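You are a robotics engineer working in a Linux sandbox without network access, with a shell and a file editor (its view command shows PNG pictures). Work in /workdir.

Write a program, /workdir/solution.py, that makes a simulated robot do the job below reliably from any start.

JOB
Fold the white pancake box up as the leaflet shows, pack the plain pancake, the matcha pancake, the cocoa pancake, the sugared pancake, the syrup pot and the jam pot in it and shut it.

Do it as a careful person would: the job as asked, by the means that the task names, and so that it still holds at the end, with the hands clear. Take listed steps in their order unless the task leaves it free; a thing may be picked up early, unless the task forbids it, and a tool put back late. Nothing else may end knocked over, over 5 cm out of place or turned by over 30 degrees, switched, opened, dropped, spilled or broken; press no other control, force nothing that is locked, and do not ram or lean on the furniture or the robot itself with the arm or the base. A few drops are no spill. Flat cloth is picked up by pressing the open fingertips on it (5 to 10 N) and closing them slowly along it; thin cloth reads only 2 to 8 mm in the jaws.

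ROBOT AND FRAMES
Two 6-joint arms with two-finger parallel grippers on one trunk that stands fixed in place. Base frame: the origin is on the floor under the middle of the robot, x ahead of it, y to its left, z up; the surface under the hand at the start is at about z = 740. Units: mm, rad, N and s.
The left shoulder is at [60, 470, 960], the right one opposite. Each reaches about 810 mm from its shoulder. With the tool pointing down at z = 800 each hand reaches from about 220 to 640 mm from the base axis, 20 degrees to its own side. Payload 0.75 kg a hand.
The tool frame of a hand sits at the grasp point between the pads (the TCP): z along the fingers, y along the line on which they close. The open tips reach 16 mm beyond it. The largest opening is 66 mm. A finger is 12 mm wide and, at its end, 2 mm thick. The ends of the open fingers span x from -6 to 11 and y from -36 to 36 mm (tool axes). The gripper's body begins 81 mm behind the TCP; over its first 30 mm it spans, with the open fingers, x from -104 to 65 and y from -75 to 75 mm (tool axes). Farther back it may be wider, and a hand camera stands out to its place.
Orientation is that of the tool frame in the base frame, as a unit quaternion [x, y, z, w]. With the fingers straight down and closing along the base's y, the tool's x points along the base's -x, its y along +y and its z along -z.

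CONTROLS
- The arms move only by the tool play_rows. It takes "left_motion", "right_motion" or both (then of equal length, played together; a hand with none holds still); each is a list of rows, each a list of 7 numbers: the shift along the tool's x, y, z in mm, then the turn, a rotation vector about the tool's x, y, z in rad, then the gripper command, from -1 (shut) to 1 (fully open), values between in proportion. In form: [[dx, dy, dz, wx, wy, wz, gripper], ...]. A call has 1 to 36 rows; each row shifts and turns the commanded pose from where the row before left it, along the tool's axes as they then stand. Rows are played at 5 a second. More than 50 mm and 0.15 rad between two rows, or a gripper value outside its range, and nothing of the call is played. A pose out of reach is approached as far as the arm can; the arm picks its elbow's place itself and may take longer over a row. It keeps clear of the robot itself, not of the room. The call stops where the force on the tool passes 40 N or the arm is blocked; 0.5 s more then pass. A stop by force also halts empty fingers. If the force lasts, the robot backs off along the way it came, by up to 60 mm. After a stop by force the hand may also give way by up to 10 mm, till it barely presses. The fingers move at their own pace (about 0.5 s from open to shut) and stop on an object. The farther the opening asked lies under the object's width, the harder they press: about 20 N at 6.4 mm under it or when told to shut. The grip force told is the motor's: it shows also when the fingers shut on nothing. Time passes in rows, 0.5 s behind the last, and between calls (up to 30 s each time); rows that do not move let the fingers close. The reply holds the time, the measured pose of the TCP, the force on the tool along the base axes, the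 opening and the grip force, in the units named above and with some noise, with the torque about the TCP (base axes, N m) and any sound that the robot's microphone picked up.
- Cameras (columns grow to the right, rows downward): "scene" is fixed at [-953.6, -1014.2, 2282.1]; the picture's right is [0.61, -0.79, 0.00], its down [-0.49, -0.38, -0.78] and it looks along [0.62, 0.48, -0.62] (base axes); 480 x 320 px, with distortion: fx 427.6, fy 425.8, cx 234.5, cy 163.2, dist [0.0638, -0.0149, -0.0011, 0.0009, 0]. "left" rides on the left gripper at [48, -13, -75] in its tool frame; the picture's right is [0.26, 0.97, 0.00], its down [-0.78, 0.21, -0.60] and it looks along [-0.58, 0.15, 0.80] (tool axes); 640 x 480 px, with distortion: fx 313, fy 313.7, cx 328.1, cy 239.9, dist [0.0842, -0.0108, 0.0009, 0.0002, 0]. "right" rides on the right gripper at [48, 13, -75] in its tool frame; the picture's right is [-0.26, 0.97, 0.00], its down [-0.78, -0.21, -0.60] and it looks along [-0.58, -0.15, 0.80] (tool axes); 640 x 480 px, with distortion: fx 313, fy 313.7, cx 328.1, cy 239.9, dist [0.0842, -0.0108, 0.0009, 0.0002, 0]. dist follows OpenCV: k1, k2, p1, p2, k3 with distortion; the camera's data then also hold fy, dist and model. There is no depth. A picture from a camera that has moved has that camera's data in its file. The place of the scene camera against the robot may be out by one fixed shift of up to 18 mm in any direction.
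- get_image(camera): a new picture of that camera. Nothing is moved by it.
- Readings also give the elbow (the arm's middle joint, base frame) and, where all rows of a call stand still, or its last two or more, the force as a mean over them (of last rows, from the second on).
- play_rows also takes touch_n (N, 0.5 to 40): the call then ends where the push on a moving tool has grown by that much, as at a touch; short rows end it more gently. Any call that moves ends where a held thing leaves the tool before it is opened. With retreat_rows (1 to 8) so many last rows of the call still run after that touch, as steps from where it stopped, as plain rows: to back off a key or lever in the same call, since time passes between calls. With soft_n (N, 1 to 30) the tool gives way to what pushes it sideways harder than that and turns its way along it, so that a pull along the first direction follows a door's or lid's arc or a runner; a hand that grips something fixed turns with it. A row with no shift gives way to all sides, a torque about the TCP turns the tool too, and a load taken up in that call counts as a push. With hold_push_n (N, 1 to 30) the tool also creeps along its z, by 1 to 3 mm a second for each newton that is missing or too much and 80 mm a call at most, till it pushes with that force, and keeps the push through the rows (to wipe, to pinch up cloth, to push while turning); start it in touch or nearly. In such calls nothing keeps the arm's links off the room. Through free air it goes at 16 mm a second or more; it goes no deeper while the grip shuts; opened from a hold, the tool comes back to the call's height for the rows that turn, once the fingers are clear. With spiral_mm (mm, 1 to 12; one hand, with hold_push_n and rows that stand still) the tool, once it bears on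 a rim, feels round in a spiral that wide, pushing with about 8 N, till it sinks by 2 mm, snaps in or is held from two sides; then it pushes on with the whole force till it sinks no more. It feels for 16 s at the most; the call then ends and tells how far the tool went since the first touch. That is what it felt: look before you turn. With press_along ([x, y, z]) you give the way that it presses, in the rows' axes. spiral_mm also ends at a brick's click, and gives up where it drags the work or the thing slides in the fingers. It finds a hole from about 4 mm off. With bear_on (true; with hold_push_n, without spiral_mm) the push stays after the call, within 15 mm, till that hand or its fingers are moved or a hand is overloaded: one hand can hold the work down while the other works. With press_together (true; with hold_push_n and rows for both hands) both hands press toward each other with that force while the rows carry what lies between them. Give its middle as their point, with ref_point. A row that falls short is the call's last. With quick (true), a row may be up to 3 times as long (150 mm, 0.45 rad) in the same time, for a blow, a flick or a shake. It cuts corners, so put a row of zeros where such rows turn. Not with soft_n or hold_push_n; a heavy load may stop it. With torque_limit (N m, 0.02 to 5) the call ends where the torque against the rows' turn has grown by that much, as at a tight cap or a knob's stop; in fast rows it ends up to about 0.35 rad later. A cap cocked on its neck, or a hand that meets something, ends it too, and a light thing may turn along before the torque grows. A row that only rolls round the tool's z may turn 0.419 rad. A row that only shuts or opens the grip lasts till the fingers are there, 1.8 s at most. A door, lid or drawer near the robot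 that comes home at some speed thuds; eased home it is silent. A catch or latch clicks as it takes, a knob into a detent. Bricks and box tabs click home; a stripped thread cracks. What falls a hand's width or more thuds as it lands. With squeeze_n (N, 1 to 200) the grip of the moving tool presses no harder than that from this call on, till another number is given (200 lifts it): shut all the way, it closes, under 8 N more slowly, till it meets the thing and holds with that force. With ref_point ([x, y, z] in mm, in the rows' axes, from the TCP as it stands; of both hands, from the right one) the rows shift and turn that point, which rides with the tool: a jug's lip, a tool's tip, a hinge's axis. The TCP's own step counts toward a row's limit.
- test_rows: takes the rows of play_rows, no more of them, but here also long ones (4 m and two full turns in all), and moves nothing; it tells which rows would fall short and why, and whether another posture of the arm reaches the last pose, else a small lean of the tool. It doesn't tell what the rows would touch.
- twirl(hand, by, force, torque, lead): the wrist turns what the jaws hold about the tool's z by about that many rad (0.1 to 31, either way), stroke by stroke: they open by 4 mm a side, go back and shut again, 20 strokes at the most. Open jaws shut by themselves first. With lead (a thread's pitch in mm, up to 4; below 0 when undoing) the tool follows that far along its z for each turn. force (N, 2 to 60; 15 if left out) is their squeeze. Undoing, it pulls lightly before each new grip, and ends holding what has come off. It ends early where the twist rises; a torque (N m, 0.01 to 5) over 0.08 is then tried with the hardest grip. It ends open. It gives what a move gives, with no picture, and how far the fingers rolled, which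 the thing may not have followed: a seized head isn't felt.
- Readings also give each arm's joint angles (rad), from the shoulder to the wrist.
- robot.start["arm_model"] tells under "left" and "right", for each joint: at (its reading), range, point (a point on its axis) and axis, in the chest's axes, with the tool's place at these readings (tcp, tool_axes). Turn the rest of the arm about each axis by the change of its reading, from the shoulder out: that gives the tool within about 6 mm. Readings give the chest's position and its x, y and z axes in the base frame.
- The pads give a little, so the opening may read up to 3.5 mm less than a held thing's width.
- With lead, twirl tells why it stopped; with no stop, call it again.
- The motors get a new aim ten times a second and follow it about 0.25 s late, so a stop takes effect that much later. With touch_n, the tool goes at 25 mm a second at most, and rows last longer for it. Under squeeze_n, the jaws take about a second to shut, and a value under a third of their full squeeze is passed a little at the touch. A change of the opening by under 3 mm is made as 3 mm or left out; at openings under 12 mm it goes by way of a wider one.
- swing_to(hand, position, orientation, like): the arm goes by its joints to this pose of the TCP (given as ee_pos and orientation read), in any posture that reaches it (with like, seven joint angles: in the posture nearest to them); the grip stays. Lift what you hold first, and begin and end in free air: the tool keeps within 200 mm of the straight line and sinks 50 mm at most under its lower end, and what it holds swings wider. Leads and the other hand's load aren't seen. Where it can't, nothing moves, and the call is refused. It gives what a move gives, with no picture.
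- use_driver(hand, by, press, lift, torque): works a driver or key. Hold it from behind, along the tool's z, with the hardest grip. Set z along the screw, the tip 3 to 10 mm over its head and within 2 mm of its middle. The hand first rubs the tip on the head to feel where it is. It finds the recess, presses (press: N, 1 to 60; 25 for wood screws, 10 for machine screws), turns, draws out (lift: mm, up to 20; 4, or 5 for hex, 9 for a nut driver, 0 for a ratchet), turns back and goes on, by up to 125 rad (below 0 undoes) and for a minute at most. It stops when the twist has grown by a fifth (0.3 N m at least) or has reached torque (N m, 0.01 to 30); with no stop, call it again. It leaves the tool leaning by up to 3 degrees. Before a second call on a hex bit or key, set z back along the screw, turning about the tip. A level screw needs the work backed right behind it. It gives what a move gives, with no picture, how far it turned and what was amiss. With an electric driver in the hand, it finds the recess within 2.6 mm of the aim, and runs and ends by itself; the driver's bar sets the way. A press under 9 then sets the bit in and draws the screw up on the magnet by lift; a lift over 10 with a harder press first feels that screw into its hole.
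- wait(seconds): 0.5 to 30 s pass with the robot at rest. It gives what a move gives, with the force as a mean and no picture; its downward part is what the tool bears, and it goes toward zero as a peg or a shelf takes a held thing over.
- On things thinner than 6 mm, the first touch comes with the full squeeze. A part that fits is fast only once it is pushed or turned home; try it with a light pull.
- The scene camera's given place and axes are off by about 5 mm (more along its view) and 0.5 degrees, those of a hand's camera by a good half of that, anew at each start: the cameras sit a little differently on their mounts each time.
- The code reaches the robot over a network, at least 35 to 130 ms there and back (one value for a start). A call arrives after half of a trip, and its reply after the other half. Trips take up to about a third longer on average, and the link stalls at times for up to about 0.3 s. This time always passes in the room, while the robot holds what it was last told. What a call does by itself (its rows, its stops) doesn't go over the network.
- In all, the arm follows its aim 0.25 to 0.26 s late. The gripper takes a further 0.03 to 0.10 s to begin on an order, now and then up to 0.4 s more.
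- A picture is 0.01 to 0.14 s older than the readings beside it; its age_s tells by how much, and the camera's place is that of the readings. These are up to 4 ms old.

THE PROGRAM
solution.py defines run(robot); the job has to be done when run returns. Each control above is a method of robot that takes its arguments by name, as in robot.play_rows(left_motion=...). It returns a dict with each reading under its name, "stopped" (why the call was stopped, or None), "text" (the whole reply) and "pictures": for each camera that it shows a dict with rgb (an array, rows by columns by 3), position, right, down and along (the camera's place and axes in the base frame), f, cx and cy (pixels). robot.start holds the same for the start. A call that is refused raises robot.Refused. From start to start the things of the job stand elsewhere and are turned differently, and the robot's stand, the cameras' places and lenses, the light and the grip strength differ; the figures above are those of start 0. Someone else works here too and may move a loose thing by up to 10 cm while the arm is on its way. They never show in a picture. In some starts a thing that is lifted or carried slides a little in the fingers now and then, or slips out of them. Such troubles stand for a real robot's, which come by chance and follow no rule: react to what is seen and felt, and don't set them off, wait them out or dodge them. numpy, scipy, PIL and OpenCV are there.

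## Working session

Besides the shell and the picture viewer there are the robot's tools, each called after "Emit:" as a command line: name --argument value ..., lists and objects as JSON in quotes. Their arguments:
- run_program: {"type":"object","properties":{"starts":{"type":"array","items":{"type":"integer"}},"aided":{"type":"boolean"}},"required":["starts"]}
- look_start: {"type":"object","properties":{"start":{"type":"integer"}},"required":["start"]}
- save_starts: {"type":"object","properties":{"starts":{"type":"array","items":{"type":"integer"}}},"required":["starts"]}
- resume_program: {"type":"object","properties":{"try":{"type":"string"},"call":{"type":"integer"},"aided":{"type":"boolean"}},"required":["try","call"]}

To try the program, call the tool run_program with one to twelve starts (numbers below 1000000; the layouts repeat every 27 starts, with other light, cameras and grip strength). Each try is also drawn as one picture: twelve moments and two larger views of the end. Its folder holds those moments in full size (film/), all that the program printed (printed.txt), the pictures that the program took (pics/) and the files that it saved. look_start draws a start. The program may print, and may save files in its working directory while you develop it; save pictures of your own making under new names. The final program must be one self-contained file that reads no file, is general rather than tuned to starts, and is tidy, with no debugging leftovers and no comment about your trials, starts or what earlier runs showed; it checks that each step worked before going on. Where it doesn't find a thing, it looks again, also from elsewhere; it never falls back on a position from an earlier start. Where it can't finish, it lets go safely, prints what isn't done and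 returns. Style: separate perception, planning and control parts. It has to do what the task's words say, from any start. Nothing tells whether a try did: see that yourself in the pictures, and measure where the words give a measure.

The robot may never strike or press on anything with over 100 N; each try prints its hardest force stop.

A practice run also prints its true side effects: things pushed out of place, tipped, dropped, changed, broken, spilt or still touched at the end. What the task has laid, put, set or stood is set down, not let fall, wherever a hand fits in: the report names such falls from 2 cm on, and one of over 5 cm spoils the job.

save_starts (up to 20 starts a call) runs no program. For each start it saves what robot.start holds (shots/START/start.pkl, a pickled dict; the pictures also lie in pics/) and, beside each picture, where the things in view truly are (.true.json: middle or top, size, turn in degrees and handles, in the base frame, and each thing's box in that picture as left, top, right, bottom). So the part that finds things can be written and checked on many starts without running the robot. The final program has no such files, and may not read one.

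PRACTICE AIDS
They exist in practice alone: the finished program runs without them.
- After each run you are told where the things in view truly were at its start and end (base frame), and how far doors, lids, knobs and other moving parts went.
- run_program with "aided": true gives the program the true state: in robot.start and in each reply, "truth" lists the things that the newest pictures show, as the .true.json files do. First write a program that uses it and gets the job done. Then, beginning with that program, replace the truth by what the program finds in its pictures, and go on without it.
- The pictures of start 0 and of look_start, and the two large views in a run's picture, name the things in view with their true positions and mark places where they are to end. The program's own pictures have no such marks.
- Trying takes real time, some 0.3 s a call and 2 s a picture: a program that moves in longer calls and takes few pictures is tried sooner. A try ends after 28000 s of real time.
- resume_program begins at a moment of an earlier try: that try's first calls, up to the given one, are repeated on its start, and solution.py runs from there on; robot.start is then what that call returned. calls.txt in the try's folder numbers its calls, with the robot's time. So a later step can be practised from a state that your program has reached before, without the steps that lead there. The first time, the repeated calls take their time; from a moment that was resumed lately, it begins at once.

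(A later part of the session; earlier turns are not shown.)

```bash
cd /workdir; ls; wc -l src/*.py; cat src/50_job.py
```

```text
ckpt
dev
old
pics
runs
shots
solution.py
src
start0
  195 src/00_geometry.py
  343 src/20_see.py
   66 src/25_items.py
  191 src/30_control.py
  398 src/40_plan.py
  486 src/50_job.py
 1679 total


# ======================================================================================
# The job
# ======================================================================================

# The creases that are in doubt at each stage, with the angles they may have.
SIDE_FOLDS = {**dict.fromkeys(SIDES, (-4, 115)), **dict.fromkeys(BACK_EARS + FRONT_EARS, (-45, 10))}
BACK_EAR_FOLDS = {**dict.fromkeys(SIDES, (50, 115)), **dict.fromkeys(BACK_EARS, (-45, 125))}
FRONT_EAR_FOLDS = {**dict.fromkeys(SIDES, (50, 115)), **dict.fromkeys(FRONT_EARS, (-45, 125))}
FRONT_FOLDS = {"front": (-4, 100), "top": (-4, 100), "inner": (-10, 110), **FRONT_EAR_FOLDS}
LID_FOLDS = {"back": (-4, 96), "lid": (-10, 100), "flap": (-50, 100), **dict.fromkeys(WINGS, (-20, 115))}
FRONT_DONE = dict.fromkeys(FRONT_FOLDS, 89.5)


class Job:
    def __init__(self, robot):
        self.rig = Rig(robot)
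        self.calibration = Calibration()
        self.box = self.room = None
        self.items = []
        self.way_back = []

    # ---- Moves and looks that all steps use ----

    def go(self, hand, ways, step=25, **options):
        self.rig.move(step=step, **{hand: ways}, **options)

    def rise(self, hand, height=CLEAR):
        """Take the load off and go straight up."""
        pose = self.rig.arms[hand].goal.pose
        return [Way(pose), Way(lifted(pose, height))]

    def reach(self, hand, ways, height=CLEAR):
        """Go up, over and down through the way points."""
        self.go(hand, self.rise(hand, height) + [Way(lifted(ways[0].pose, height), ways[0].grip)] + ways)

    def stand(self, hand, station, box=ORIGIN):
        there = way(box, station[:3], pointing(*station[3:]), OPEN)
        height = OVERHEAD if hand == "right" and self.box and self.box.folds["back"] > 10 else CLEAR
        self.go(hand, self.rise(hand, height) + [there], 40)

    def tour(self, hand, stations):
        views = []
        for station in stations:
            self.stand(hand, station)
            views.append(self.rig.view(hand))
        return views

    def locate(self, hand, loose, station):
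        """Find the box from a station, or else from above and beside it. Gives the view that showed it."""
        for shift in ((0, 0, 0), (-40, 0, 50), (30, 0, 30)):
            self.stand(hand, (*np.add(station[:3], shift), *station[3:]), self.box)
            view = self.rig.view(hand)
            for method in (read_box, seek_box):
                box, share = method(view, self.rig.arms[hand].error, self.box, loose)
                if share > 0.42:
                    self.box = box
                    return view
        raise Setback("the box is not to be made out")

    def look(self, hand, loose, station):
        """Read the creases of a box that ought to lie where it did."""
        before = self.box.place
        self.locate(hand, loose, station)
        if (abs(self.box.place - before) > (14, 14, 6)).any():
            raise Setback("the box has moved")

    def hold(self, hand, press):
        """Set the shut fingertips down and bear on what they meet."""
        self.reach(hand, moved([Way(press.pose, 0)], 12 * UP))
        self.go(hand, [Way(press.pose), press], 4)

    def brace(self, hand, force):
        """The holding hand's goal, pushing sideways with `force`."""
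        goal = self.rig.arms[hand].goal
        return goal._replace(force=raised(force, goal.force[2]))

    def pry(self, hand, holder, plan):
        """Lift a flat panel's edge. Tells whether there was table under the fingertip."""
        reach, land, touch, swing = plan
        self.reach(hand, reach)
        self.go(hand, [land], 3)
        felt = UP * np.clip((self.rig.arms[hand].tip - touch[0].pose)[2, 3], -3, 2)
        touch, swing = moved(touch, felt), moved(swing, felt)
        self.go(hand, touch, 3)
        self.rig.move(step=12, **{hand: swing, holder: [self.brace(holder, -0.7 * swing[0].force)]})
        off = lifted(reach[-1].pose, swing[-1].pose[2, 3] - TABLE)
        self.rig.move(**{hand: [Way(swing[-1].pose), Way(off)], holder: [self.brace(holder, np.zeros(3))]})
        return felt[2] > -2

    def crease(self, name, bend, angle, most, least):
        """Bend a panel to `angle`, then farther up to `most`, till it is seen to rest at about `least` or more."""
        for allowance in (0, 0, 2, 4):
            if self.box.folds[name] >= least - allowance:
                return
            bend(name, angle)
            if self.box.folds[name] > least - 25:
                angle = min(angle + (least + 2 - self.box.folds[name]) / 0.65, most)
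        if self.box.folds[name] < least - 6:
            raise Setback(f"the {name} does not stay folded")

    def retreat(self):
        """Put back what is carried, let go and draw both hands clear."""
        if self.way_back and self.rig.arms["left"].width > 25:
            self.reach("left", self.way_back, 80)
        self.way_back = []
        for hand in sorted(("right", "left"), key=lambda hand: self.rig.arms[hand].goal.force.any()):
            arm = self.rig.arms[hand]
            slack = Way(arm.tip, min(OPEN, arm.width + 14))
            self.go(hand, 3 * [slack] + [Way(arm.tip @ frame(origin=(0, 0, -45)))], 12, squeeze=200)
            self.stand(hand, PARK[hand])

    def attempt(self, step):
        """Do a step; after a setback, clear the hands and take it up again from what is seen."""
        for _ in range(3):
            try:
                return step(self)
            except Setback:
                self.retreat()
        return step(self)

    # ---- The blank ----

    def survey(self, stations):
        """Find the flat blank and learn the arms' errors from it."""
        for _ in range(2):
            views = []
            for hand in stations:
                views += self.tour(hand, stations[hand])
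                self.stand(hand, PARK[hand])
            rough = find_blank(map_table(views, self.calibration.errors))
            self.box = self.calibration.learn(views, rough, (60, 45, 30, 20, 12, 8, 5, 3, 3))
            if self.box:
                self.rig.correct(self.calibration.errors)
                return views
            stations = {hand: SURVEY[hand] + CLOSE_UPS[hand] for hand in SURVEY}
        raise Setback("the flat box is not to be found")

    def drag(self, place, hands):
        """Slide the flat blank along under the fingertips."""
        paths = {}
        for hand in hands:
            arm = self.rig.arms[hand]
            poses = plan_drag(arm, self.box.place, place)
            self.hold(hand, Way(poses[0], 0, -12 * UP))
            felt = UP * np.clip((arm.tip - poses[0])[2, 3], -6, 6)
            force = 5 * unit((poses[-1] - poses[0])[:3, 3] + 1e-6) - 14 * UP
            paths[hand] = moved([Way(pose, 0, force) for pose in poses], felt)
        self.rig.move(**paths)
        self.rig.move(**{hand: self.rise(hand) for hand in hands})
        self.box = Box(place, self.box.folds)

    def take_side(self, side, place):
        """Take the box by a side, which sets that side upright, and leave it at `place`."""
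        self.stand("left", BEFORE_THE_FRONT, self.box)
        self.reach("right", [plan_take_side(self.box, side, 60)])
        self.go("right", [plan_take_side(self.box, side, grip) for grip in (40, 25, 15, 0, 0, 0)])
        self.box = Box(place, self.box.folds).folded({side: 88})
        self.go("right", [plan_take_side(self.box, side, 0)], 12)
        self.rig.settle("right")
        self.go("right", 2 * [Way(self.rig.arms["right"].goal.pose, 30)] + self.rise("right"))

    def bring(self, work):
        """Move the box to where the hands can do a stage of the work."""
        place = choose_place(self.rig.arms, self.room, work)
        best = min(14, spare(self.rig.arms, self.room, work, place))
        for attempt in range(6):
            x, y, yaw = self.box.place
            enough = min(best / 2, best - 4) - attempt
            if abs(yaw) < 8 and spare(self.rig.arms, self.room, work, self.box.place) > enough:
                return
            if self.box.folds["far side"] > 65:
                self.take_side("far side", place)
            elif abs(yaw) > 10:  # pressed at both ends, the blank would hardly turn
                self.drag((x, min(y, place[1]), 0), ("right",))
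            else:
                self.drag(place, HANDS)
            self.locate("right", {}, FROM_BEHIND)
        raise Setback("the box does not come within reach")

    def prepare(self, hand, loose, work, spot):
        """Get the box ready for a hand's work, with the other hand holding it down at `spot`."""
        holder, station = ("right", FROM_THE_FRONT) if hand == "left" else ("left", FROM_BEHIND)
        self.locate(hand, loose, station)
        self.bring(work)
        self.stand(hand, station, self.box)
        self.hold(holder, plan_hold(self.box, spot, HOLDING[holder]))
        self.look(hand, {}, station)

    def lay_out(self):
        for hand in HANDS:
            self.rig.anchor(hand)
        self.stand("left", PARK["left"])
        views = self.survey({**SURVEY, "left": SURVEY["left"] + TRAY_VIEWS[1:3]})
        self.room = find_room(map_table(views, self.calibration.errors), self.box)
        self.bring(side_work("far side"))
        self.stand("left", PARK["left"])
        self.survey(CLOSE_UPS)

    # ---- Sides and ears ----

    def bend_side(self, name, angle):
        (plan, ways), landed = plan_side(self.box, name, angle), True
        if self.box.folds[name] < 10:
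            landed = self.pry("right", "left", plan)
        else:
            self.reach("right", plan[0])
        self.go("right", plan[0][-1:] + ways, 10)
        self.rig.dwell(20)
        self.go("right", [Way(w.pose) for w in ways[:2:-1]], 15)
        self.look("right", SIDE_FOLDS, FROM_BEHIND)
        if name == "near side" and self.box.folds[name] < 10 and not landed:
            self.room = self.room._replace(edge=self.box.place[0] + side_work(name).landing)
            raise Setback("the table's edge is in the fingertip's way")

    def fold_side(self, name):
        self.prepare("right", SIDE_FOLDS, side_work(name), (0, 35))
        self.crease(name, self.bend_side, 154, 157, 87)

    def fold_far_side(self):
        self.fold_side("far side")

    def fold_near_side(self):
        self.fold_side("near side")

    def bend_ear(self, name, angle):
        hand, *sight = (("left", FRONT_EAR_FOLDS, FROM_THE_FRONT) if name in FRONT_EARS else
                        ("right", BACK_EAR_FOLDS, FROM_BEHIND))
        ways = plan_ear(self.box, name, angle)
        self.reach(hand, ways[:1])
        self.go(hand, ways, 12)
        self.rig.dwell(12)
        self.go(hand, ways[:4:-1], 15)
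        self.look(hand, *sight)

    def fold_back_ears(self):
        self.prepare("right", BACK_EAR_FOLDS, back_ear_work(), (0, 55))
        for name in BACK_EARS:
            self.crease(name, self.bend_ear, 152, 168, 82)

    def fold_front_ears(self):
        self.prepare("left", FRONT_EAR_FOLDS, front_work(), (15, -45))
        for name in FRONT_EARS:
            self.crease(name, self.bend_ear, 152, 168, 82)

    # ---- The front wall ----

    def right_sides(self):
        """Folding the ears tips the sides outward; the front wall needs them upright."""
        for name in SIDES:
            self.take_side(name, self.box.place)
        self.hold("right", plan_hold(self.box, (15, -45), HOLDING["right"]))
        self.look("left", FRONT_FOLDS, BEFORE_THE_FRONT)

    def raise_front(self, _, angle):
        plan, ways, away = plan_front(self.box, angle)
        self.pry("left", "right", plan)
        self.go("left", plan[0][-1:] + ways, 10)
        self.go("left", [Way(w.pose) for w in ways[:2:-1]] + [away], 15)
        self.look("left", FRONT_FOLDS, BEFORE_THE_FRONT)

    def pinch(self, *grips, **options):
        self.go("left", [plan_pinch(self.box, grip) for grip in grips], **options)

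    def roll_front(self):
        """Roll the wall over the ears and pinch it shut; the jaws then tell just where it stands."""
        arm, ways = self.rig.arms["left"], plan_roll(self.box)
        self.reach("left", ways[:1], 130)
        for first, last in ((0, -12), (-12, -9), (-9, -5), (-5, None)):
            self.go("left", ways[first:last], 10)
        low = plan_pinch(self.box, 36)
        self.go("left", 2 * [low._replace(force=-5 * UP)] + [low], 6)
        self.pinch(30, 24, 18, 12, 6, 0, 0)
        for force in 3 * (12, -20, 0):  # rocking it works loose tabs that stick on the base
            if arm.width > 10.5 or arm.goal.force.any():
                self.go("left", [plan_pinch(self.box, 0)._replace(force=force * UP)])
        if not 4 < arm.width < 10.5:
            raise Setback("the inner wall does not come down")
        off = carry(inverse(self.box.pose), arm.tip[:3, 3])[1] - 78.1
        self.box = Box(self.box.place + off * self.box.pose[:3, 1], {**self.box.folds, **FRONT_DONE})

    def seat_tabs(self):
        """One hand pinches the tabs over their slots, the other one presses on the ridge of the double wall."""
        def press(load):
            return plan_hold(self.box, (40, 79), ON_THE_RIDGE, load, 56)

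        self.hold("right", press(8))
        for load in (26, 28, 30, 32, 32):
            self.pinch(0, 0, 0, 0)
            self.pinch(0, 0, squeeze=6)
            self.go("right", [press(load)])
            self.pinch(13, 13, 13, squeeze=200)
            if self.rig.arms["right"].tip[2, 3] < TABLE + 48:
                self.look("right", {}, FROM_BEHIND)
                self.hold("right", press(5))
            if self.rig.clicks >= 2:
                break
            self.go("right", [press(5)])
        else:
            raise Setback("the tabs do not click")
        self.pinch(36, 36)
        self.go("right", [press(28)])
        self.rig.dwell(15)
        self.look("right", {"front": (40, 100)}, FROM_BEHIND)

    def fold_front(self):
        self.prepare("left", FRONT_FOLDS, front_wall_work(), (15, -45))
        if self.box.folds["front"] < 80 or self.rig.clicks < 2:
            self.crease("front", self.raise_front, 92, 92, 25)
            self.right_sides()
            self.roll_front()
            self.seat_tabs()
        if self.box.folds["front"] < 80:
            raise Setback("the tabs do not hold")
        self.box = self.box.folded(FRONT_DONE)

    # ---- Back wall and lid ----

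    def grip_front(self):
        """Unless it has done so, the left hand takes the front wall and sets the box where the lid is worked on."""
        arm = self.rig.arms["left"]
        if arm.goal.grip == 0 and arm.width > 4:
            return
        self.locate("right", LID_FOLDS, OVER_THE_LID)
        self.reach("left", [plan_grip(self.box, 40)])
        self.go("left", 2 * [plan_grip(self.box, 0)])
        if not 4 < arm.width < 14:
            raise Setback("the front wall is not in the jaws")
        self.box = Box(choose_place(self.rig.arms, self.room, lid_work()), self.box.folds)
        self.go("left", [plan_grip(self.box, 0)], 15)
        self.go("left", [arm.goal._replace(force=-8 * UP)])
        self.look("right", {}, OVER_THE_LID)

    def raise_back(self, _, angle):
        """Tip the box over its front edge, get a finger under the flap and lift."""
        level, tipped, (behind, under), ways = plan_back(self.box, angle)
        self.reach("right", [behind])
        self.go("left", [level, tipped], 4)
        self.go("right", [under])
        self.go("left", [level, level._replace(force=-8 * UP)], 4)
        self.go("right", ways, 20)
        self.rig.dwell(25)
        self.go("right", ways[:2:-1])
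        self.look("right", LID_FOLDS, OVER_THE_LID)

    def fold_back(self):
        self.grip_front()
        self.crease("back", self.raise_back, 88, 88, 30)

    def turn(self, name, angle):
        plan, seconds = (plan_flap, 0.5) if name == "flap" else (plan_wing, 15)
        out, poses = plan(self.box, name, angle)
        self.reach("right", [Way(out[0], 64), Way(poses[0])], OVERHEAD)
        self.go("right", 2 * [Way(poses[0], 0)])
        self.go("right", [Way(pose) for pose in poses], 14)
        self.rig.dwell(seconds)
        self.go("right", [Way(pose) for pose in poses[:5:-1]] + 2 * [Way(poses[6], 40)] + [Way(out[6])], 14)
        self.look("right", LID_FOLDS, OVER_THE_LID)

    def fold_lid(self):
        """The flap is folded only so far that it will still spring against the inner wall and keep the lid shut."""
        self.grip_front()
        for name in WINGS:
            self.crease(name, self.turn, 152, 162, 78)
        self.crease("flap", self.turn, 108, 125, 42)
        self.stand("right", PARK["right"])
        self.go("left", 2 * [Way(self.rig.arms["left"].goal.pose, 40)])

    # ---- Packing ----

    def sight(self, view):
        """The things that a view shows; they take the place of those that were known there."""
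        seen = find_items(view, self.rig.arms["left"].error)
        self.items = seen + [item for item in self.items if not near(seen, item.place, 35)]
        return seen

    def search(self, kind):
        """Look for the things that are not packed, from more places till one of that kind is among them."""
        self.items = [item for item in self.items if is_packed(self.box, item)]
        for stations in (TRAY_VIEWS, WIDER_VIEWS):
            error = self.rig.arms["left"].error
            found = distinct([item for view in self.tour("left", stations) for item in find_items(view, error)])
            self.items += [item for item in found if not near(self.items, item.place, 35)]
            self.sight(self.locate("left", LID_FOLDS, OVER_THE_BOX))
            if waiting(self.box, self.items, kind):
                return

    def pick(self, item, end, grasp):
        """Close in on a thing, looking twice, and take it. Where it was, or None if it is no longer there."""
        arm, opening = self.rig.arms["left"], min(OPEN, WIDTHS[item.kind] + 16)
        self.reach("left", [Way(lifted(plan_carry(self.box, item.place, end, grasp)[0], 70), opening)])
        for within, height in ((20, 27), (5, 0)):
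            self.rig.settle("left")
            self.items = [other for other in self.items if other is not item]
            seen = near(self.sight(self.rig.view("left")), item.place, within)
            if not seen or seen[0].kind != item.kind:
                return None
            item = seen[0]
            pose = plan_carry(self.box, item.place, end, grasp)[0]
            self.go("left", [Way(lifted(pose, arm.goal.pose[2, 3] - TABLE - 10)), Way(lifted(pose, height))], 8)
        self.items = [other for other in self.items if other is not item]
        self.rig.settle("left", 2)
        self.go("left", 4 * [Way(pose, 0)], squeeze=3)
        if abs(arm.width - WIDTHS[item.kind] + 3) > 7:
            self.go("left", 2 * [Way(pose, opening)])
            return None
        self.way_back = [Way(pose)]
        return item.place

    def put(self, kind, spot):
        """Take the handiest thing of that kind to a spot in the box."""
        arm, end = self.rig.arms["left"], carry(self.box.pose, (*spot, 0))[:2]
        item, grasp = choose_item(arm, self.box, self.items, kind, end)
        start = self.pick(item, end, grasp)
        if start is None:
            self.search(kind)
            return
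        poses = plan_carry(self.box, start, end, grasp)
        self.go("left", [Way(T) for T in poses[1:-1]], 15, carrying=True)
        self.rig.settle("left")
        if arm.width < 25:
            raise Setback(f"a {kind} has slipped out")
        self.go("left", [Way(poses[-1])], 6)
        self.way_back = []
        self.go("left", 2 * [Way(poses[-1], WIDTHS[kind] + 8)] + [Way(poses[-2])], 10)
        self.items.append(Item(kind, end, 0))

    def pack(self):
        for _ in range(2 * len(SPOTS)):
            self.sight(self.locate("left", LID_FOLDS, OVER_THE_BOX))
            free = [(kind, spot) for kind, spot in SPOTS if not any(fills(self.box, item, kind, spot) for item in self.items)]
            if not free:
                self.go("left", self.rise("left"), squeeze=200)
                return
            if waiting(self.box, self.items, free[0][0]):
                self.put(*free[0])
            else:
                self.search(free[0][0])
        raise Setback("not everything is in the box")

    # ---- Shutting ----

    def shut(self):
        self.locate("left", LID_FOLDS, OVER_THE_BOX)
        box = self.box
        over, (approach, bend, lower, press) = plan_lid_over(box), plan_tuck(box)
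        push = box.pose[:3, :3] @ (0, -5, 0)
        self.hold("left", plan_hold(box, (-30, 78), pointing(-90, 50, 180), 15, 56))
        self.reach("right", moved(over[:1], 12 * push) + over[:9], OVERHEAD)
        self.go("right", over[9:], 8)
        self.go("left", approach)
        self.go("left", bend[:5], 6)
        self.rig.move(step=6, left=[w._replace(force=push) for w in bend[5:]],
                      right=[over[-1]._replace(force=-push * k) for k in (0.3, 0.6, 1)])
        self.go("left", [w._replace(force=push) for w in lower], 6)
        self.rig.move(step=6, left=press + [press[-1]._replace(force=-12 * UP)], right=over[-1:])
        self.rig.dwell(20)
        self.go("left", self.rise("left", 120), 10)
        self.go("right", moved(over[-1:], 12 * push + 20 * UP), 10)
        self.stand("left", PARK["left"])
        self.box = box.folded(dict.fromkeys(LID_FOLDS, 90))
        self.locate("right", {"back": LID_FOLDS["back"], "lid": LID_FOLDS["lid"]}, OVER_THE_LID)
        if self.box.folds["back"] + self.box.folds["lid"] < 174:
            raise Setback("the lid does not stay shut")


STEPS = [("laying the flat box ready", Job.lay_out), ("the far side", Job.fold_far_side),
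         ("the near side", Job.fold_near_side), ("the back ears", Job.fold_back_ears), ("the front ears", Job.fold_front_ears),
         ("the front wall", Job.fold_front), ("the back wall", Job.fold_back), ("wings and flap", Job.fold_lid),
         ("packing", Job.pack), ("shutting the lid", Job.shut)]


def run(robot):
    job, todo = Job(robot), list(STEPS)
    try:
        while todo:
            job.attempt(todo[0][1])
            todo.pop(0)
        print("The box is folded, packed and shut.")
    except (Setback, robot.Refused) as trouble:
        print(f"Given up: {trouble}. Not done: {', '.join(name for name, _ in todo)}.")
    try:
        job.retreat()
    except (Setback, robot.Refused) as trouble:
        print(f"The hands could not be drawn clear: {trouble}.")
```

```bash
cd /workdir; cat src/40_plan.py
```

```text
# ======================================================================================
# Planning: way points in the box's frame
# ======================================================================================

UP = vec(0, 0, 1)
CLEAR = 95.0  # fingertip height that clears the standing walls
OVERHEAD = 270.0  # and the open lid
OPEN_LID = {"back": 45, "lid": 20}  # how the lid has to stand for the wrist to turn a wing
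ROLL_AT = -30.0  # where along the front wall the left hand works
SQUARE = pointing(0, 22, 180)  # the jaws close across the front wall
ON_THE_RIDGE = pointing(135, 35, 225)
HOLDING = {"left": pointing(-85, 35, 95), "right": pointing(90, 35, -90)}

# Where the cameras look from: fingertips (x, y, height), heading, tilt and the camera's side.
PARK = {"left": (330, 370, 260, -30, 10, 150), "right": (330, -400, 260, 30, 10, -150)}
SURVEY = {
    "right": [(300, -40, 180, -15, 30, -180), (330, -100, 220, 75, 30, 90), (390, -410, 200, 105, 30, -135),
              (430, -380, 200, -90, 40, -30)],
    "left": [(420, 190, 260, -90, 30, 30), (310, 70, 190, 45, 40, 15), (310, -60, 180, -45, 30, 45),
             (360, -10, 210, -135, 30, 165)],
}
CLOSE_UPS = {
    "right": [(440, -50, 200, -30, 40, 15), (400, -100, 150, 120, 40, -75), (320, -160, 170, 30, 40, -135),
              (400, -220, 130, 90, 40, 75), (310, -280, 110, -105, 40, -180), (280, -420, 130, 75, 40, -180)],
    "left": [(460, -40, 120, -90, 30, -15), (360, 80, 120, 105, 20, -30), (340, 120, 130, -30, 40, 0),
             (290, 40, 120, 45, 40, 105), (290, -90, 130, -90, 40, -150), (370, 200, 170, -135, 40, 90)],
}
TRAY_VIEWS = [(300, 390, 320, 135, 10, 105), (390, 280, 300, -165, 20, 150), (340, 270, 320, -135, 10, 195),
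              (470, 200, 300, -60, 30, 255)]
WIDER_VIEWS = [(420, 400, 300, 0, 10, 180), (470, 230, 280, -20, 15, 165), (400, 130, 280, -60, 15, 120),
               (330, 150, 280, -90, 15, 45)]
FROM_BEHIND = (0, -135, 205, 90, 15, -90)  # these go with the box
FROM_THE_FRONT = (0, 145, 205, -90, 15, 90)
BEFORE_THE_FRONT = (0, 220, 230, -90, 15, 90)
OVER_THE_BOX = (-40, 70, 180, 0, 8, 90)
OVER_THE_LID = (30, -210, 315, 65, 30, 90)
ORIGIN = Box((0, 0, 0))


def way(box, point, axes, grip=None, force=(0, 0, 0)):
    return Way(box.pose @ frame(axes, point), grip, box.pose[:3, :3] @ np.asarray(force, float))


def raised(point, height):
    return vec(point[0], point[1], height)


def lifted(pose, height):
    return frame(pose[:3, :3], raised(pose[:3, 3], max(pose[2, 3], TABLE + height)))


def reaching(hand, point, swerve, tilt):
    """Fingertips at a point, tilted toward a heading `swerve` off the line from the shoulder, the camera behind."""
    dx, dy, _ = point - SHOULDER[hand]
    heading = np.degrees(np.arctan2(dy, dx)) + swerve
    return frame(pointing(heading, tilt, heading + 180), point)


def moved(ways, shift):
    return [w._replace(pose=frame(origin=shift) @ w.pose) for w in ways]


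def tip_reach(axes, normal):
    """How far the shut fingertips stand out from their middle toward a face."""
    return 4.9 * abs(axes[:, 0] @ normal) + 2.0 * abs(axes[:, 1] @ normal)


def outer_pad(axes, inward, grip):
    """From the end of the pad that faces `inward` to midway between the fingertips."""
    across = axes[:, 1] * np.sign(axes[:, 1] @ inward)
    return across * grip / 2 + UP * tip_reach(axes, UP)


def sweep(box, count, folds):
    """The box in `count` even stages while the named creases go through the given angles."""
    return [box.folded({name: np.interp(t, np.linspace(0, 1, len(angles)), angles) for name, angles in folds.items()})
            for t in np.linspace(0, 1, count)]


def plan_drag(arm, start, end):
    """The frames of a fingertip that presses the blank near one of its ends and slides it from place to place."""
    def poses(u, v, tilt, places):
        return [reaching(arm.hand, carry(on_table(*place), (u, v, CARD + 4.9 * sind(tilt))), swerve, tilt)
                for place in places]

    def merit(spot):
        ends = poses(*spot, (start, end))
        return min(20, *(arm.ease(Way(lifted(T, height))) for T in ends for height in (0, CLEAR)),
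                   *(145 - abs(T[0, 3] - place[0]) for T, place in zip(ends, (start, end))))

    swerve, rows = (-20, (170, 115)) if arm.hand == "left" else (20, (-308, -265, -200))
    spots = [(u, v, tilt) for v in rows for u in (0, -60, 60) for tilt in (15, 25, 0, 35)]
    return poses(*max(spots, key=merit), np.linspace(start, end, 20))


def plan_hold(box, spot, axes, load=25, height=CARD):
    return way(box, (*spot, height + tip_reach(axes, UP)), axes, 0, -load * UP)


def plan_pry(stages, panel, edge, axes, push, lift, grip=OPEN):
    """Set a pad on the table against a flat panel's cut edge and swing the edge up by friction."""
    box, inward = stages[0], -vec(*PANELS[panel].outward, 0)
    offset = outer_pad(axes, inward, grip)
    start = vec(*edge, 0) + offset
    reach = [way(box, start - 8 * inward + UP * z, axes, grip) for z in (CLEAR, 10)]
    land = way(box, start - 8 * inward - 2.5 * UP, axes, grip, -4 * UP)
    touch = [way(box, start - 8 * inward, axes, grip, -1 * UP),
             way(box, start, axes, grip, 4 * inward - 2.5 * UP),
             way(box, start, axes, grip, push * inward - 4 * UP)]
    swing = []
    for i, stage in enumerate(stages):
        T = stage.panel(panel)
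        force = T[:3, :3] @ (push * inward + lift * min(1, i / 3) * UP)
        swing.append(way(box, carry(T, (*edge, 0)) + offset, axes, grip, force))
    return reach, land, touch, swing


def plan_push(stages, panel, spot, axes, grips, loads):
    """Swing a panel through its stages with one pad's end on its outer face."""
    inward = -vec(*PANELS[panel].outward, 0)
    ways = []
    for stage, grip, load in zip(stages, np.broadcast_to(grips, len(stages)), np.broadcast_to(loads, len(stages))):
        T = stage.panel(panel)
        point = carry(T, (*spot, 0))
        point[2] = max(point[2], 2.5)
        ways.append(way(stage, point + outer_pad(axes, inward, grip), axes, grip, load * T[:3, 2] * bool(ways)))
    return ways


def plan_side(box, side, angle):
    """Pry with the pad square to the edge, as its corner would slip; then push, leaning away from the other hand."""
    s = PANELS[side].outward[0]
    square = pointing(90 + 90 * s, 6, 90)
    leaning = rot([np.radians(10), 0, 0]) @ pointing(90 + 90 * s, 8, 90 - 6 * s)
    grips = np.interp(range(10), (3, 6), (OPEN, 28))
    return (plan_pry(sweep(box, 9, {side: (0, 45)}), side, (s * 154.6, -10), square, 9, 3),
            plan_push(sweep(box, 10, {side: (5, angle)}), side, (s * 145, -20), leaning, grips, np.linspace(1, 10, 10)))


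def plan_take_side(box, side, grip):
    """The jaws round a standing side; shut, they hold it upright."""
    return way(box, (PANELS[side].outward[0] * (101.5 + grip / 12), -10, 22), pointing(90, 15, -90), grip)


def plan_front(box, angle):
    """Pry the inner wall's edge up, push the front wall up by it, and go back."""
    axes = pointing(-90, 35, 180)
    pried = sweep(box, 9, {"top": (0, 20, 40, 60), "inner": (0, 14, 14, 14)})
    pushed = sweep(box, 10, {"front": (0, angle), "top": [5] + 9 * [40], "inner": [0] + 9 * [7]})
    return (plan_pry(pried, "inner", (20, 192.6), pointing(-90, 25, 180), 8, 3, 28),
            plan_push(pushed, "inner", (20, 178), axes, 40, 2), way(box, (20, 215, 60), axes))


def plan_roll(box):
    """One fingertip leads the inner wall over and down; the other comes to hold the front wall.

    At first it pushes close to the creases, or only the outer one of the two would bend.
    A wall that is curled already is first set up by that other fingertip.
    """
    def span(lead, other, push=(0, 0, 0)):
        _, dv, dz = other - lead
        tilt = np.degrees(np.arctan2(-dz, dv))
        axes = pointing(-90, tilt, 180) @ rot([0, -np.radians(np.interp(tilt, (0, 35), (22, 0))), 0])
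        return way(box, (lead + other) / 2, axes, np.hypot(dv, dz), push)

    ways = []
    columns = (25, 84, 88, 88), (4, 15, 88, 90), (20, 30, 37, 52), (180, 157, 160, 180), (0, 3, 6, 3)
    for front, top, inner, v, load in zip(*(np.interp(range(18), (0, 5, 12, 17), keys) for keys in columns)):
        T = box.folded({"front": front, "top": top, "inner": inner}).panel("inner")
        lead = carry(T, (ROLL_AT, v, 0))
        other = vec(ROLL_AT, 87, 14) if top + inner > 126 else lead + 60 * vec(0, cosd(33), -sind(33))
        ways.append(span(lead, other, load * T[:3, 2]))
    if box.folds["top"] + box.folds["inner"] < 70:
        return [way(box, (ROLL_AT, 215, 60), pointing(-90, 35, 180), 40)] + ways
    heels = [outside(stage, "front", 102, ROLL_AT) for stage in sweep(box, 7, {"front": (box.folds["front"] - 10, 84)})]
    rising = [span(heel + OPEN * vec(0, -cosd(50), sind(50)), heel) for heel in heels]
    return [Way(rising[0].pose @ frame(origin=(0, 0, -70)), OPEN)] + rising + ways[-5:]


def plan_pinch(box, grip):
    """The jaws round the foot of the double wall, the outer pad at the front wall's face."""
    return way(box, (ROLL_AT, min(84 - grip / 2, 78.5), 8), SQUARE, grip)


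def plan_ear(box, ear, angle):
    """The outer pad pushes the ear round low down, so that the side does not lean in and jam it."""
    s, t = np.sign(PANELS[ear].hinge)
    ways = []
    for a in np.linspace(min(box.folds[ear], 0) - 12, angle, 13):
        heading = -90 * t - s * t * np.interp(a, (40, 120), (8, -15 * (s > 0)))
        axes = pointing(heading, 35 + 5 * t, 90 * t)
        T = box.folded({ear: a, PANELS[ear].parent: 88}).panel(ear)
        gap = tip_reach(axes, T[:3, 2]) + np.interp(a, (0, 90), (6, 0))
        ways.append(way(box, carry(T, (s * 113, t * 124, -gap)) + outer_pad(axes, vec(-s, 0, 0), 60), axes, 60))
    return ways


def plan_grip(box, grip):
    return way(box, (-15, 78, 26), SQUARE, grip)


def plan_back(box, angle):
    """The holding hand level and tipped; the other one's ways in under the flap, and up with it."""
    level, edge = plan_grip(box, 0), box.pose @ frame(origin=(0, 83, 0))
    tipped = Way(edge @ frame(rot([np.radians(-13), 0, 0])) @ inverse(edge) @ level.pose)
    axes = pointing(90, 45, 180)
    stages = sweep(box, 13, {"back": (5, 45, angle, angle), "lid": (0, 10, 12, 41), "flap": (0, 3, 3, 3)})
    return (level, tipped, [way(box, (0, v, 15), axes, 0) for v in (-350, -310)],
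            plan_push(stages, "flap", (0, -312), axes, 0, 0))


def plan_turn(stages, panel, tip, fingers, camera):
    """Take a panel by its faces and lead it through its stages: the frames short of it, and on it."""
    z = vec(cosd(fingers), sind(fingers), 0)
    x = camera * np.cross(UP, z)
    grasp = frame(np.c_[x, np.cross(z, x), z], (*tip, CARD / 2))
    poses = [stage.pose @ stage.panel(panel) @ grasp for stage in stages]
    return [pose @ frame(origin=(0, 0, -60)) for pose in poses], poses


def plan_wing(box, wing, angle):
    s = PANELS[wing].outward[0]
    lift = {name: [box.folds[name]] + 2 * [max(box.folds[name], least)] for name, least in OPEN_LID.items()}
    return plan_turn(sweep(box, 11, {wing: (box.folds[wing], angle), **lift}), wing, (s * 125, -244), 87 + s * 22, s)


def plan_flap(box, flap, angle):
    back = box.folds["back"]
    return plan_turn(sweep(box, 11, {flap: (box.folds[flap], angle), "back": (back, back - 5)}), flap, (0, -303), 60, 1)


def straddle(box, rear, front, lean=0):
    """The ends of the two pads at two points, one behind the other."""
    _, dv, dz = front - rear
    axes = pointing(90, np.degrees(np.arctan2(dz, dv)), 180) @ rot([0, -np.radians(lean), 0])
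    return way(box, (rear + front) / 2 - axes[:, 2] * 4.9 * sind(lean), axes, np.hypot(dv, dz))


def outside(box, panel, v, u=0):
    return carry(box.panel(panel), (u, v, 0))


def plan_lid_over(box):
    """The upper finger swings back wall and lid up, sliding down the lid till the lower one backs the wall."""
    ways = []
    stages = sweep(box, 13, {"back": (15, 60, 90, 90), "lid": (15, 22, 28, 55)})
    for i, stage in enumerate(stages):
        front = outside(stage, "lid", np.interp(i, (2, 8), (-265, -188)))
        tilt = np.interp(i, (8, 12), (62, 46))
        ways.append(straddle(box, front - 64 * vec(0, cosd(tilt), sind(tilt)), front))
    return ways


def plan_tuck(box):
    """One finger bends the flap in behind the front wall, the other one pushes the lid down."""
    bend, lower, press = [], [], []
    lids = np.maximum((52, 53, 60, 63), min(box.folds["lid"], 70))
    for stage in sweep(box, 7, {"back": (90, 90), "lid": lids[:3], "flap": (15, 65, 115)}):
        front = outside(stage, "flap", -318)
        bend.append(straddle(box, front - vec(0, 60, min(0, -(stage.folds["flap"] - 65) / 4)), front, 10))
    for stage in sweep(box, 5, {"back": (90, 90), "lid": (lids[3], 76), "flap": (115, 115)}):
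        lower.append(straddle(box, outside(stage, "lid", -230) + 4 * UP, outside(stage, "flap", -318), 10))
    for stage, v in zip(sweep(box, 4, {"back": (90, 90), "lid": (79, 91)}), (72, 78, 80, 80)):
        press.append(straddle(box, outside(stage, "lid", -235), vec(0, v, 61), 10))
    approach = [way(box, (0, 110, z), pointing(-90, tilt, 180)) for z, tilt in ((80, 40), (180, 20))]
    return approach + moved(bend[:1], 25 * UP) + bend[:1], bend, lower, press


# A stage of the work: the hardest way points of each hand, the rectangles (half width, front) that the box
# takes up, the place (x, y) that suits arms without errors, and where (u) a fingertip slides on the table.
Work = namedtuple("Work", "left right space usual landing", defaults=(0,))


def ear_ways(ears):
    return [w for ear in ears for w in plan_ear(ORIGIN.folded({ear: -12}), ear, 155)[::6]]


def back_ear_work():
    return Work([plan_hold(ORIGIN, (0, 55), HOLDING["left"])], ear_ways(BACK_EARS), [(130, 140), (100, 190)], (400, -125))


def side_work(side):
    (reach, land, _, _), _ = plan_side(ORIGIN, side, 155)
    s = PANELS[side].outward[0]
    return Work([plan_hold(ORIGIN, (0, 35), HOLDING["left"])], [reach[0], land], [(160, 140), (100, 190)],
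                (406 - 14 * s, -135), 159 * s)


def front_wall_work():
    left = [plan_roll(ORIGIN)[-1], *(way(ORIGIN, (ROLL_AT, 66, z), SQUARE) for z in (3, 70))]
    right = [way(ORIGIN, (40, 78, z), ON_THE_RIDGE) for z in (50, CLEAR)]
    right += [plan_take_side(ORIGIN, side, 60) for side in SIDES]
    return Work(left, right, [(150, 130), (100, 186), (45, 212)], (390, -120))


def front_work():
    work = front_wall_work()
    return work._replace(left=work.left + ear_ways(FRONT_EARS))


def lid_work():
    _, _, lower, press = plan_tuck(ORIGIN)
    wings = [plan_wing(ORIGIN.folded(OPEN_LID), wing, 150) for wing in WINGS]
    right = [Way(T) for out, poses in wings for T in (lifted(out[0], 240), out[0], poses[0], poses[-1])]
    return Work([lower[0], press[0]], right, [(190, -50), (105, 92)], (360, -20))


def spare(arms, room, work, place):
    """The least margin that a stage has at a place: to the arms' limits, other things and the table's edge."""
    shift = on_table(*place) @ inverse(ORIGIN.pose)
    u, v, _ = carry(inverse(shift), np.pad(room.obstacles, ((0, 0), (0, 1)))).T
    gaps = [np.max([abs(u) - half, v - front, -340 - v], 0).min(initial=99) for half, front in work.space]
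    eases = [arms[hand].ease(w._replace(pose=shift @ w.pose)) for hand in HANDS for w in getattr(work, hand)]
    return min(*gaps, *eases, place[0] - room.edge - 60, 2 * (abs(place[0] + work.landing - room.edge) - 8))


def choose_place(arms, room, work):
    places = [vec(*work.usual, 0) + (dx, dy, 0) for dx in range(-32, 33, 8) for dy in range(-32, 33, 8)]
    places.sort(key=lambda place: np.linalg.norm(place[:2] - work.usual))
    return max(places, key=lambda place: min(14, spare(arms, room, work, place)))


SPOTS = [("pot", (0, -30)), ("pot", (0, 26))] + [("pancake", (u, v)) for v in (-32, 28) for u in (54, -54)]
WIDTHS = {"pot": 42.0, "pancake": 54.0}
GRASP = 11.0  # height of the fingertips over the foot of what they carry
GRASP_LEVEL = TABLE + CARD + GRASP


def fills(box, item, kind, spot):
    return item.kind == kind and np.linalg.norm(carry(box.pose, (*spot, 0))[:2] - item.place) < 14


def is_packed(box, item):
    return any(fills(box, item, *spot) for spot in SPOTS)


def waiting(box, items, kind):
    return [item for item in items if item.kind == kind and not is_packed(box, item)]


def hand_points(opening):
    """Points along the fingers' edges and round the gripper's body, in the fingertip frame."""
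    back = np.arange(0.0, 80, 3)
    fingers = [np.c_[x, s * (opening / 2 + y), -back]
               for s in (-1, 1) for x in (-5 - 0.21 * back, 5 + 0.31 * back) for y in (0 * back, 2 + 0.515 * back)]
    body = sides_of([(62, 75, -97), (62, -75, -97), (-107, -75, -97), (-107, 75, -97)])
    return np.vstack(fingers + [np.linspace(a, b, 50) for a, b in body])


def crowding(box, others, points):
    """How badly points of the hand come near the box and the other things."""
    gaps = [(carry(inverse(box.pose @ box.panel(slab.panel)), points) @ slab.normals.T - slab.offsets).max(-1)
            for slab in SLABS]
    gaps += [np.maximum(np.linalg.norm(points[..., :2] - other.place, axis=-1) - WIDTHS[other.kind] / 2,
                        points[..., 2] - TOP_LEVEL) for other in others]
    return (np.maximum(7 - np.min(gaps, 0), 0) ** 2).sum(-1)


def plan_carry(box, start, end, grasp):
    """Fingertip frames from one place to the other: low, over the wall, and turning about the vertical only."""
    tilt, first, last = grasp
    poses = []
    for t in np.linspace(0, 1, 25):
        point = start + t * (end - start)
        u, v, _ = abs(carry(inverse(box.pose), (*point, 0)))
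        lift = np.interp(max(u - 104, v - 84), (45, 80), (66, 40))
        poses.append(reaching("left", vec(*point, GRASP_LEVEL + lift), first + t * (last - first), tilt))
    down = [frame(T[:3, :3], raised(T[:3, 3], GRASP_LEVEL)) for T in (poses[0], poses[-1])]
    return [frame(origin=raised(5 * T[:3, 2], 0)) @ T for T in (down[0], *poses, down[1])]


def choose_grasp(arm, box, item, end, others):
    """The tilt, and the swerves at both ends, that leave the arm and the fingers most room."""
    def strain(pose):
        return max(15 - arm.ease(Way(pose)), 0) ** 3

    def best(place, tilt):
        swerves = np.arange(-150, 151, 10)
        poses = [reaching("left", vec(*place, GRASP_LEVEL), swerve, tilt) for swerve in swerves]
        costs = crowding(box, others, np.array([carry(T, hand) + raised(5 * T[:3, 2], 0) for T in poses]))
        costs += [strain(T) + strain(lifted(T, 80)) for T in poses] + abs(swerves) / 30
        return costs.min(), swerves[costs.argmin()]

    hand, options = hand_points(WIDTHS[item.kind] + 10), []
    for tilt in (-12, -6, 0, 6, 12, 18, 24):
        (cost0, first), (cost1, last) = best(item.place, tilt), best(end, tilt)
        way_cost = max(map(strain, plan_carry(box, item.place, end, (tilt, first, last))))
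        options.append((cost0 + cost1 + way_cost + abs(tilt - 6) / 6, (tilt, first, last)))
    return min(options)


def choose_item(arm, box, items, kind, end):
    """The thing to take next, and its grasp. One that lies astray in the box comes first."""
    options = []
    for item in waiting(box, items, kind):
        cost, grasp = choose_grasp(arm, box, item, end, [other for other in items if other is not item])
        options.append(((not near([item], box.place[:2], 100), cost), item, grasp))
    return min(options, key=lambda option: option[0])[1:]
```

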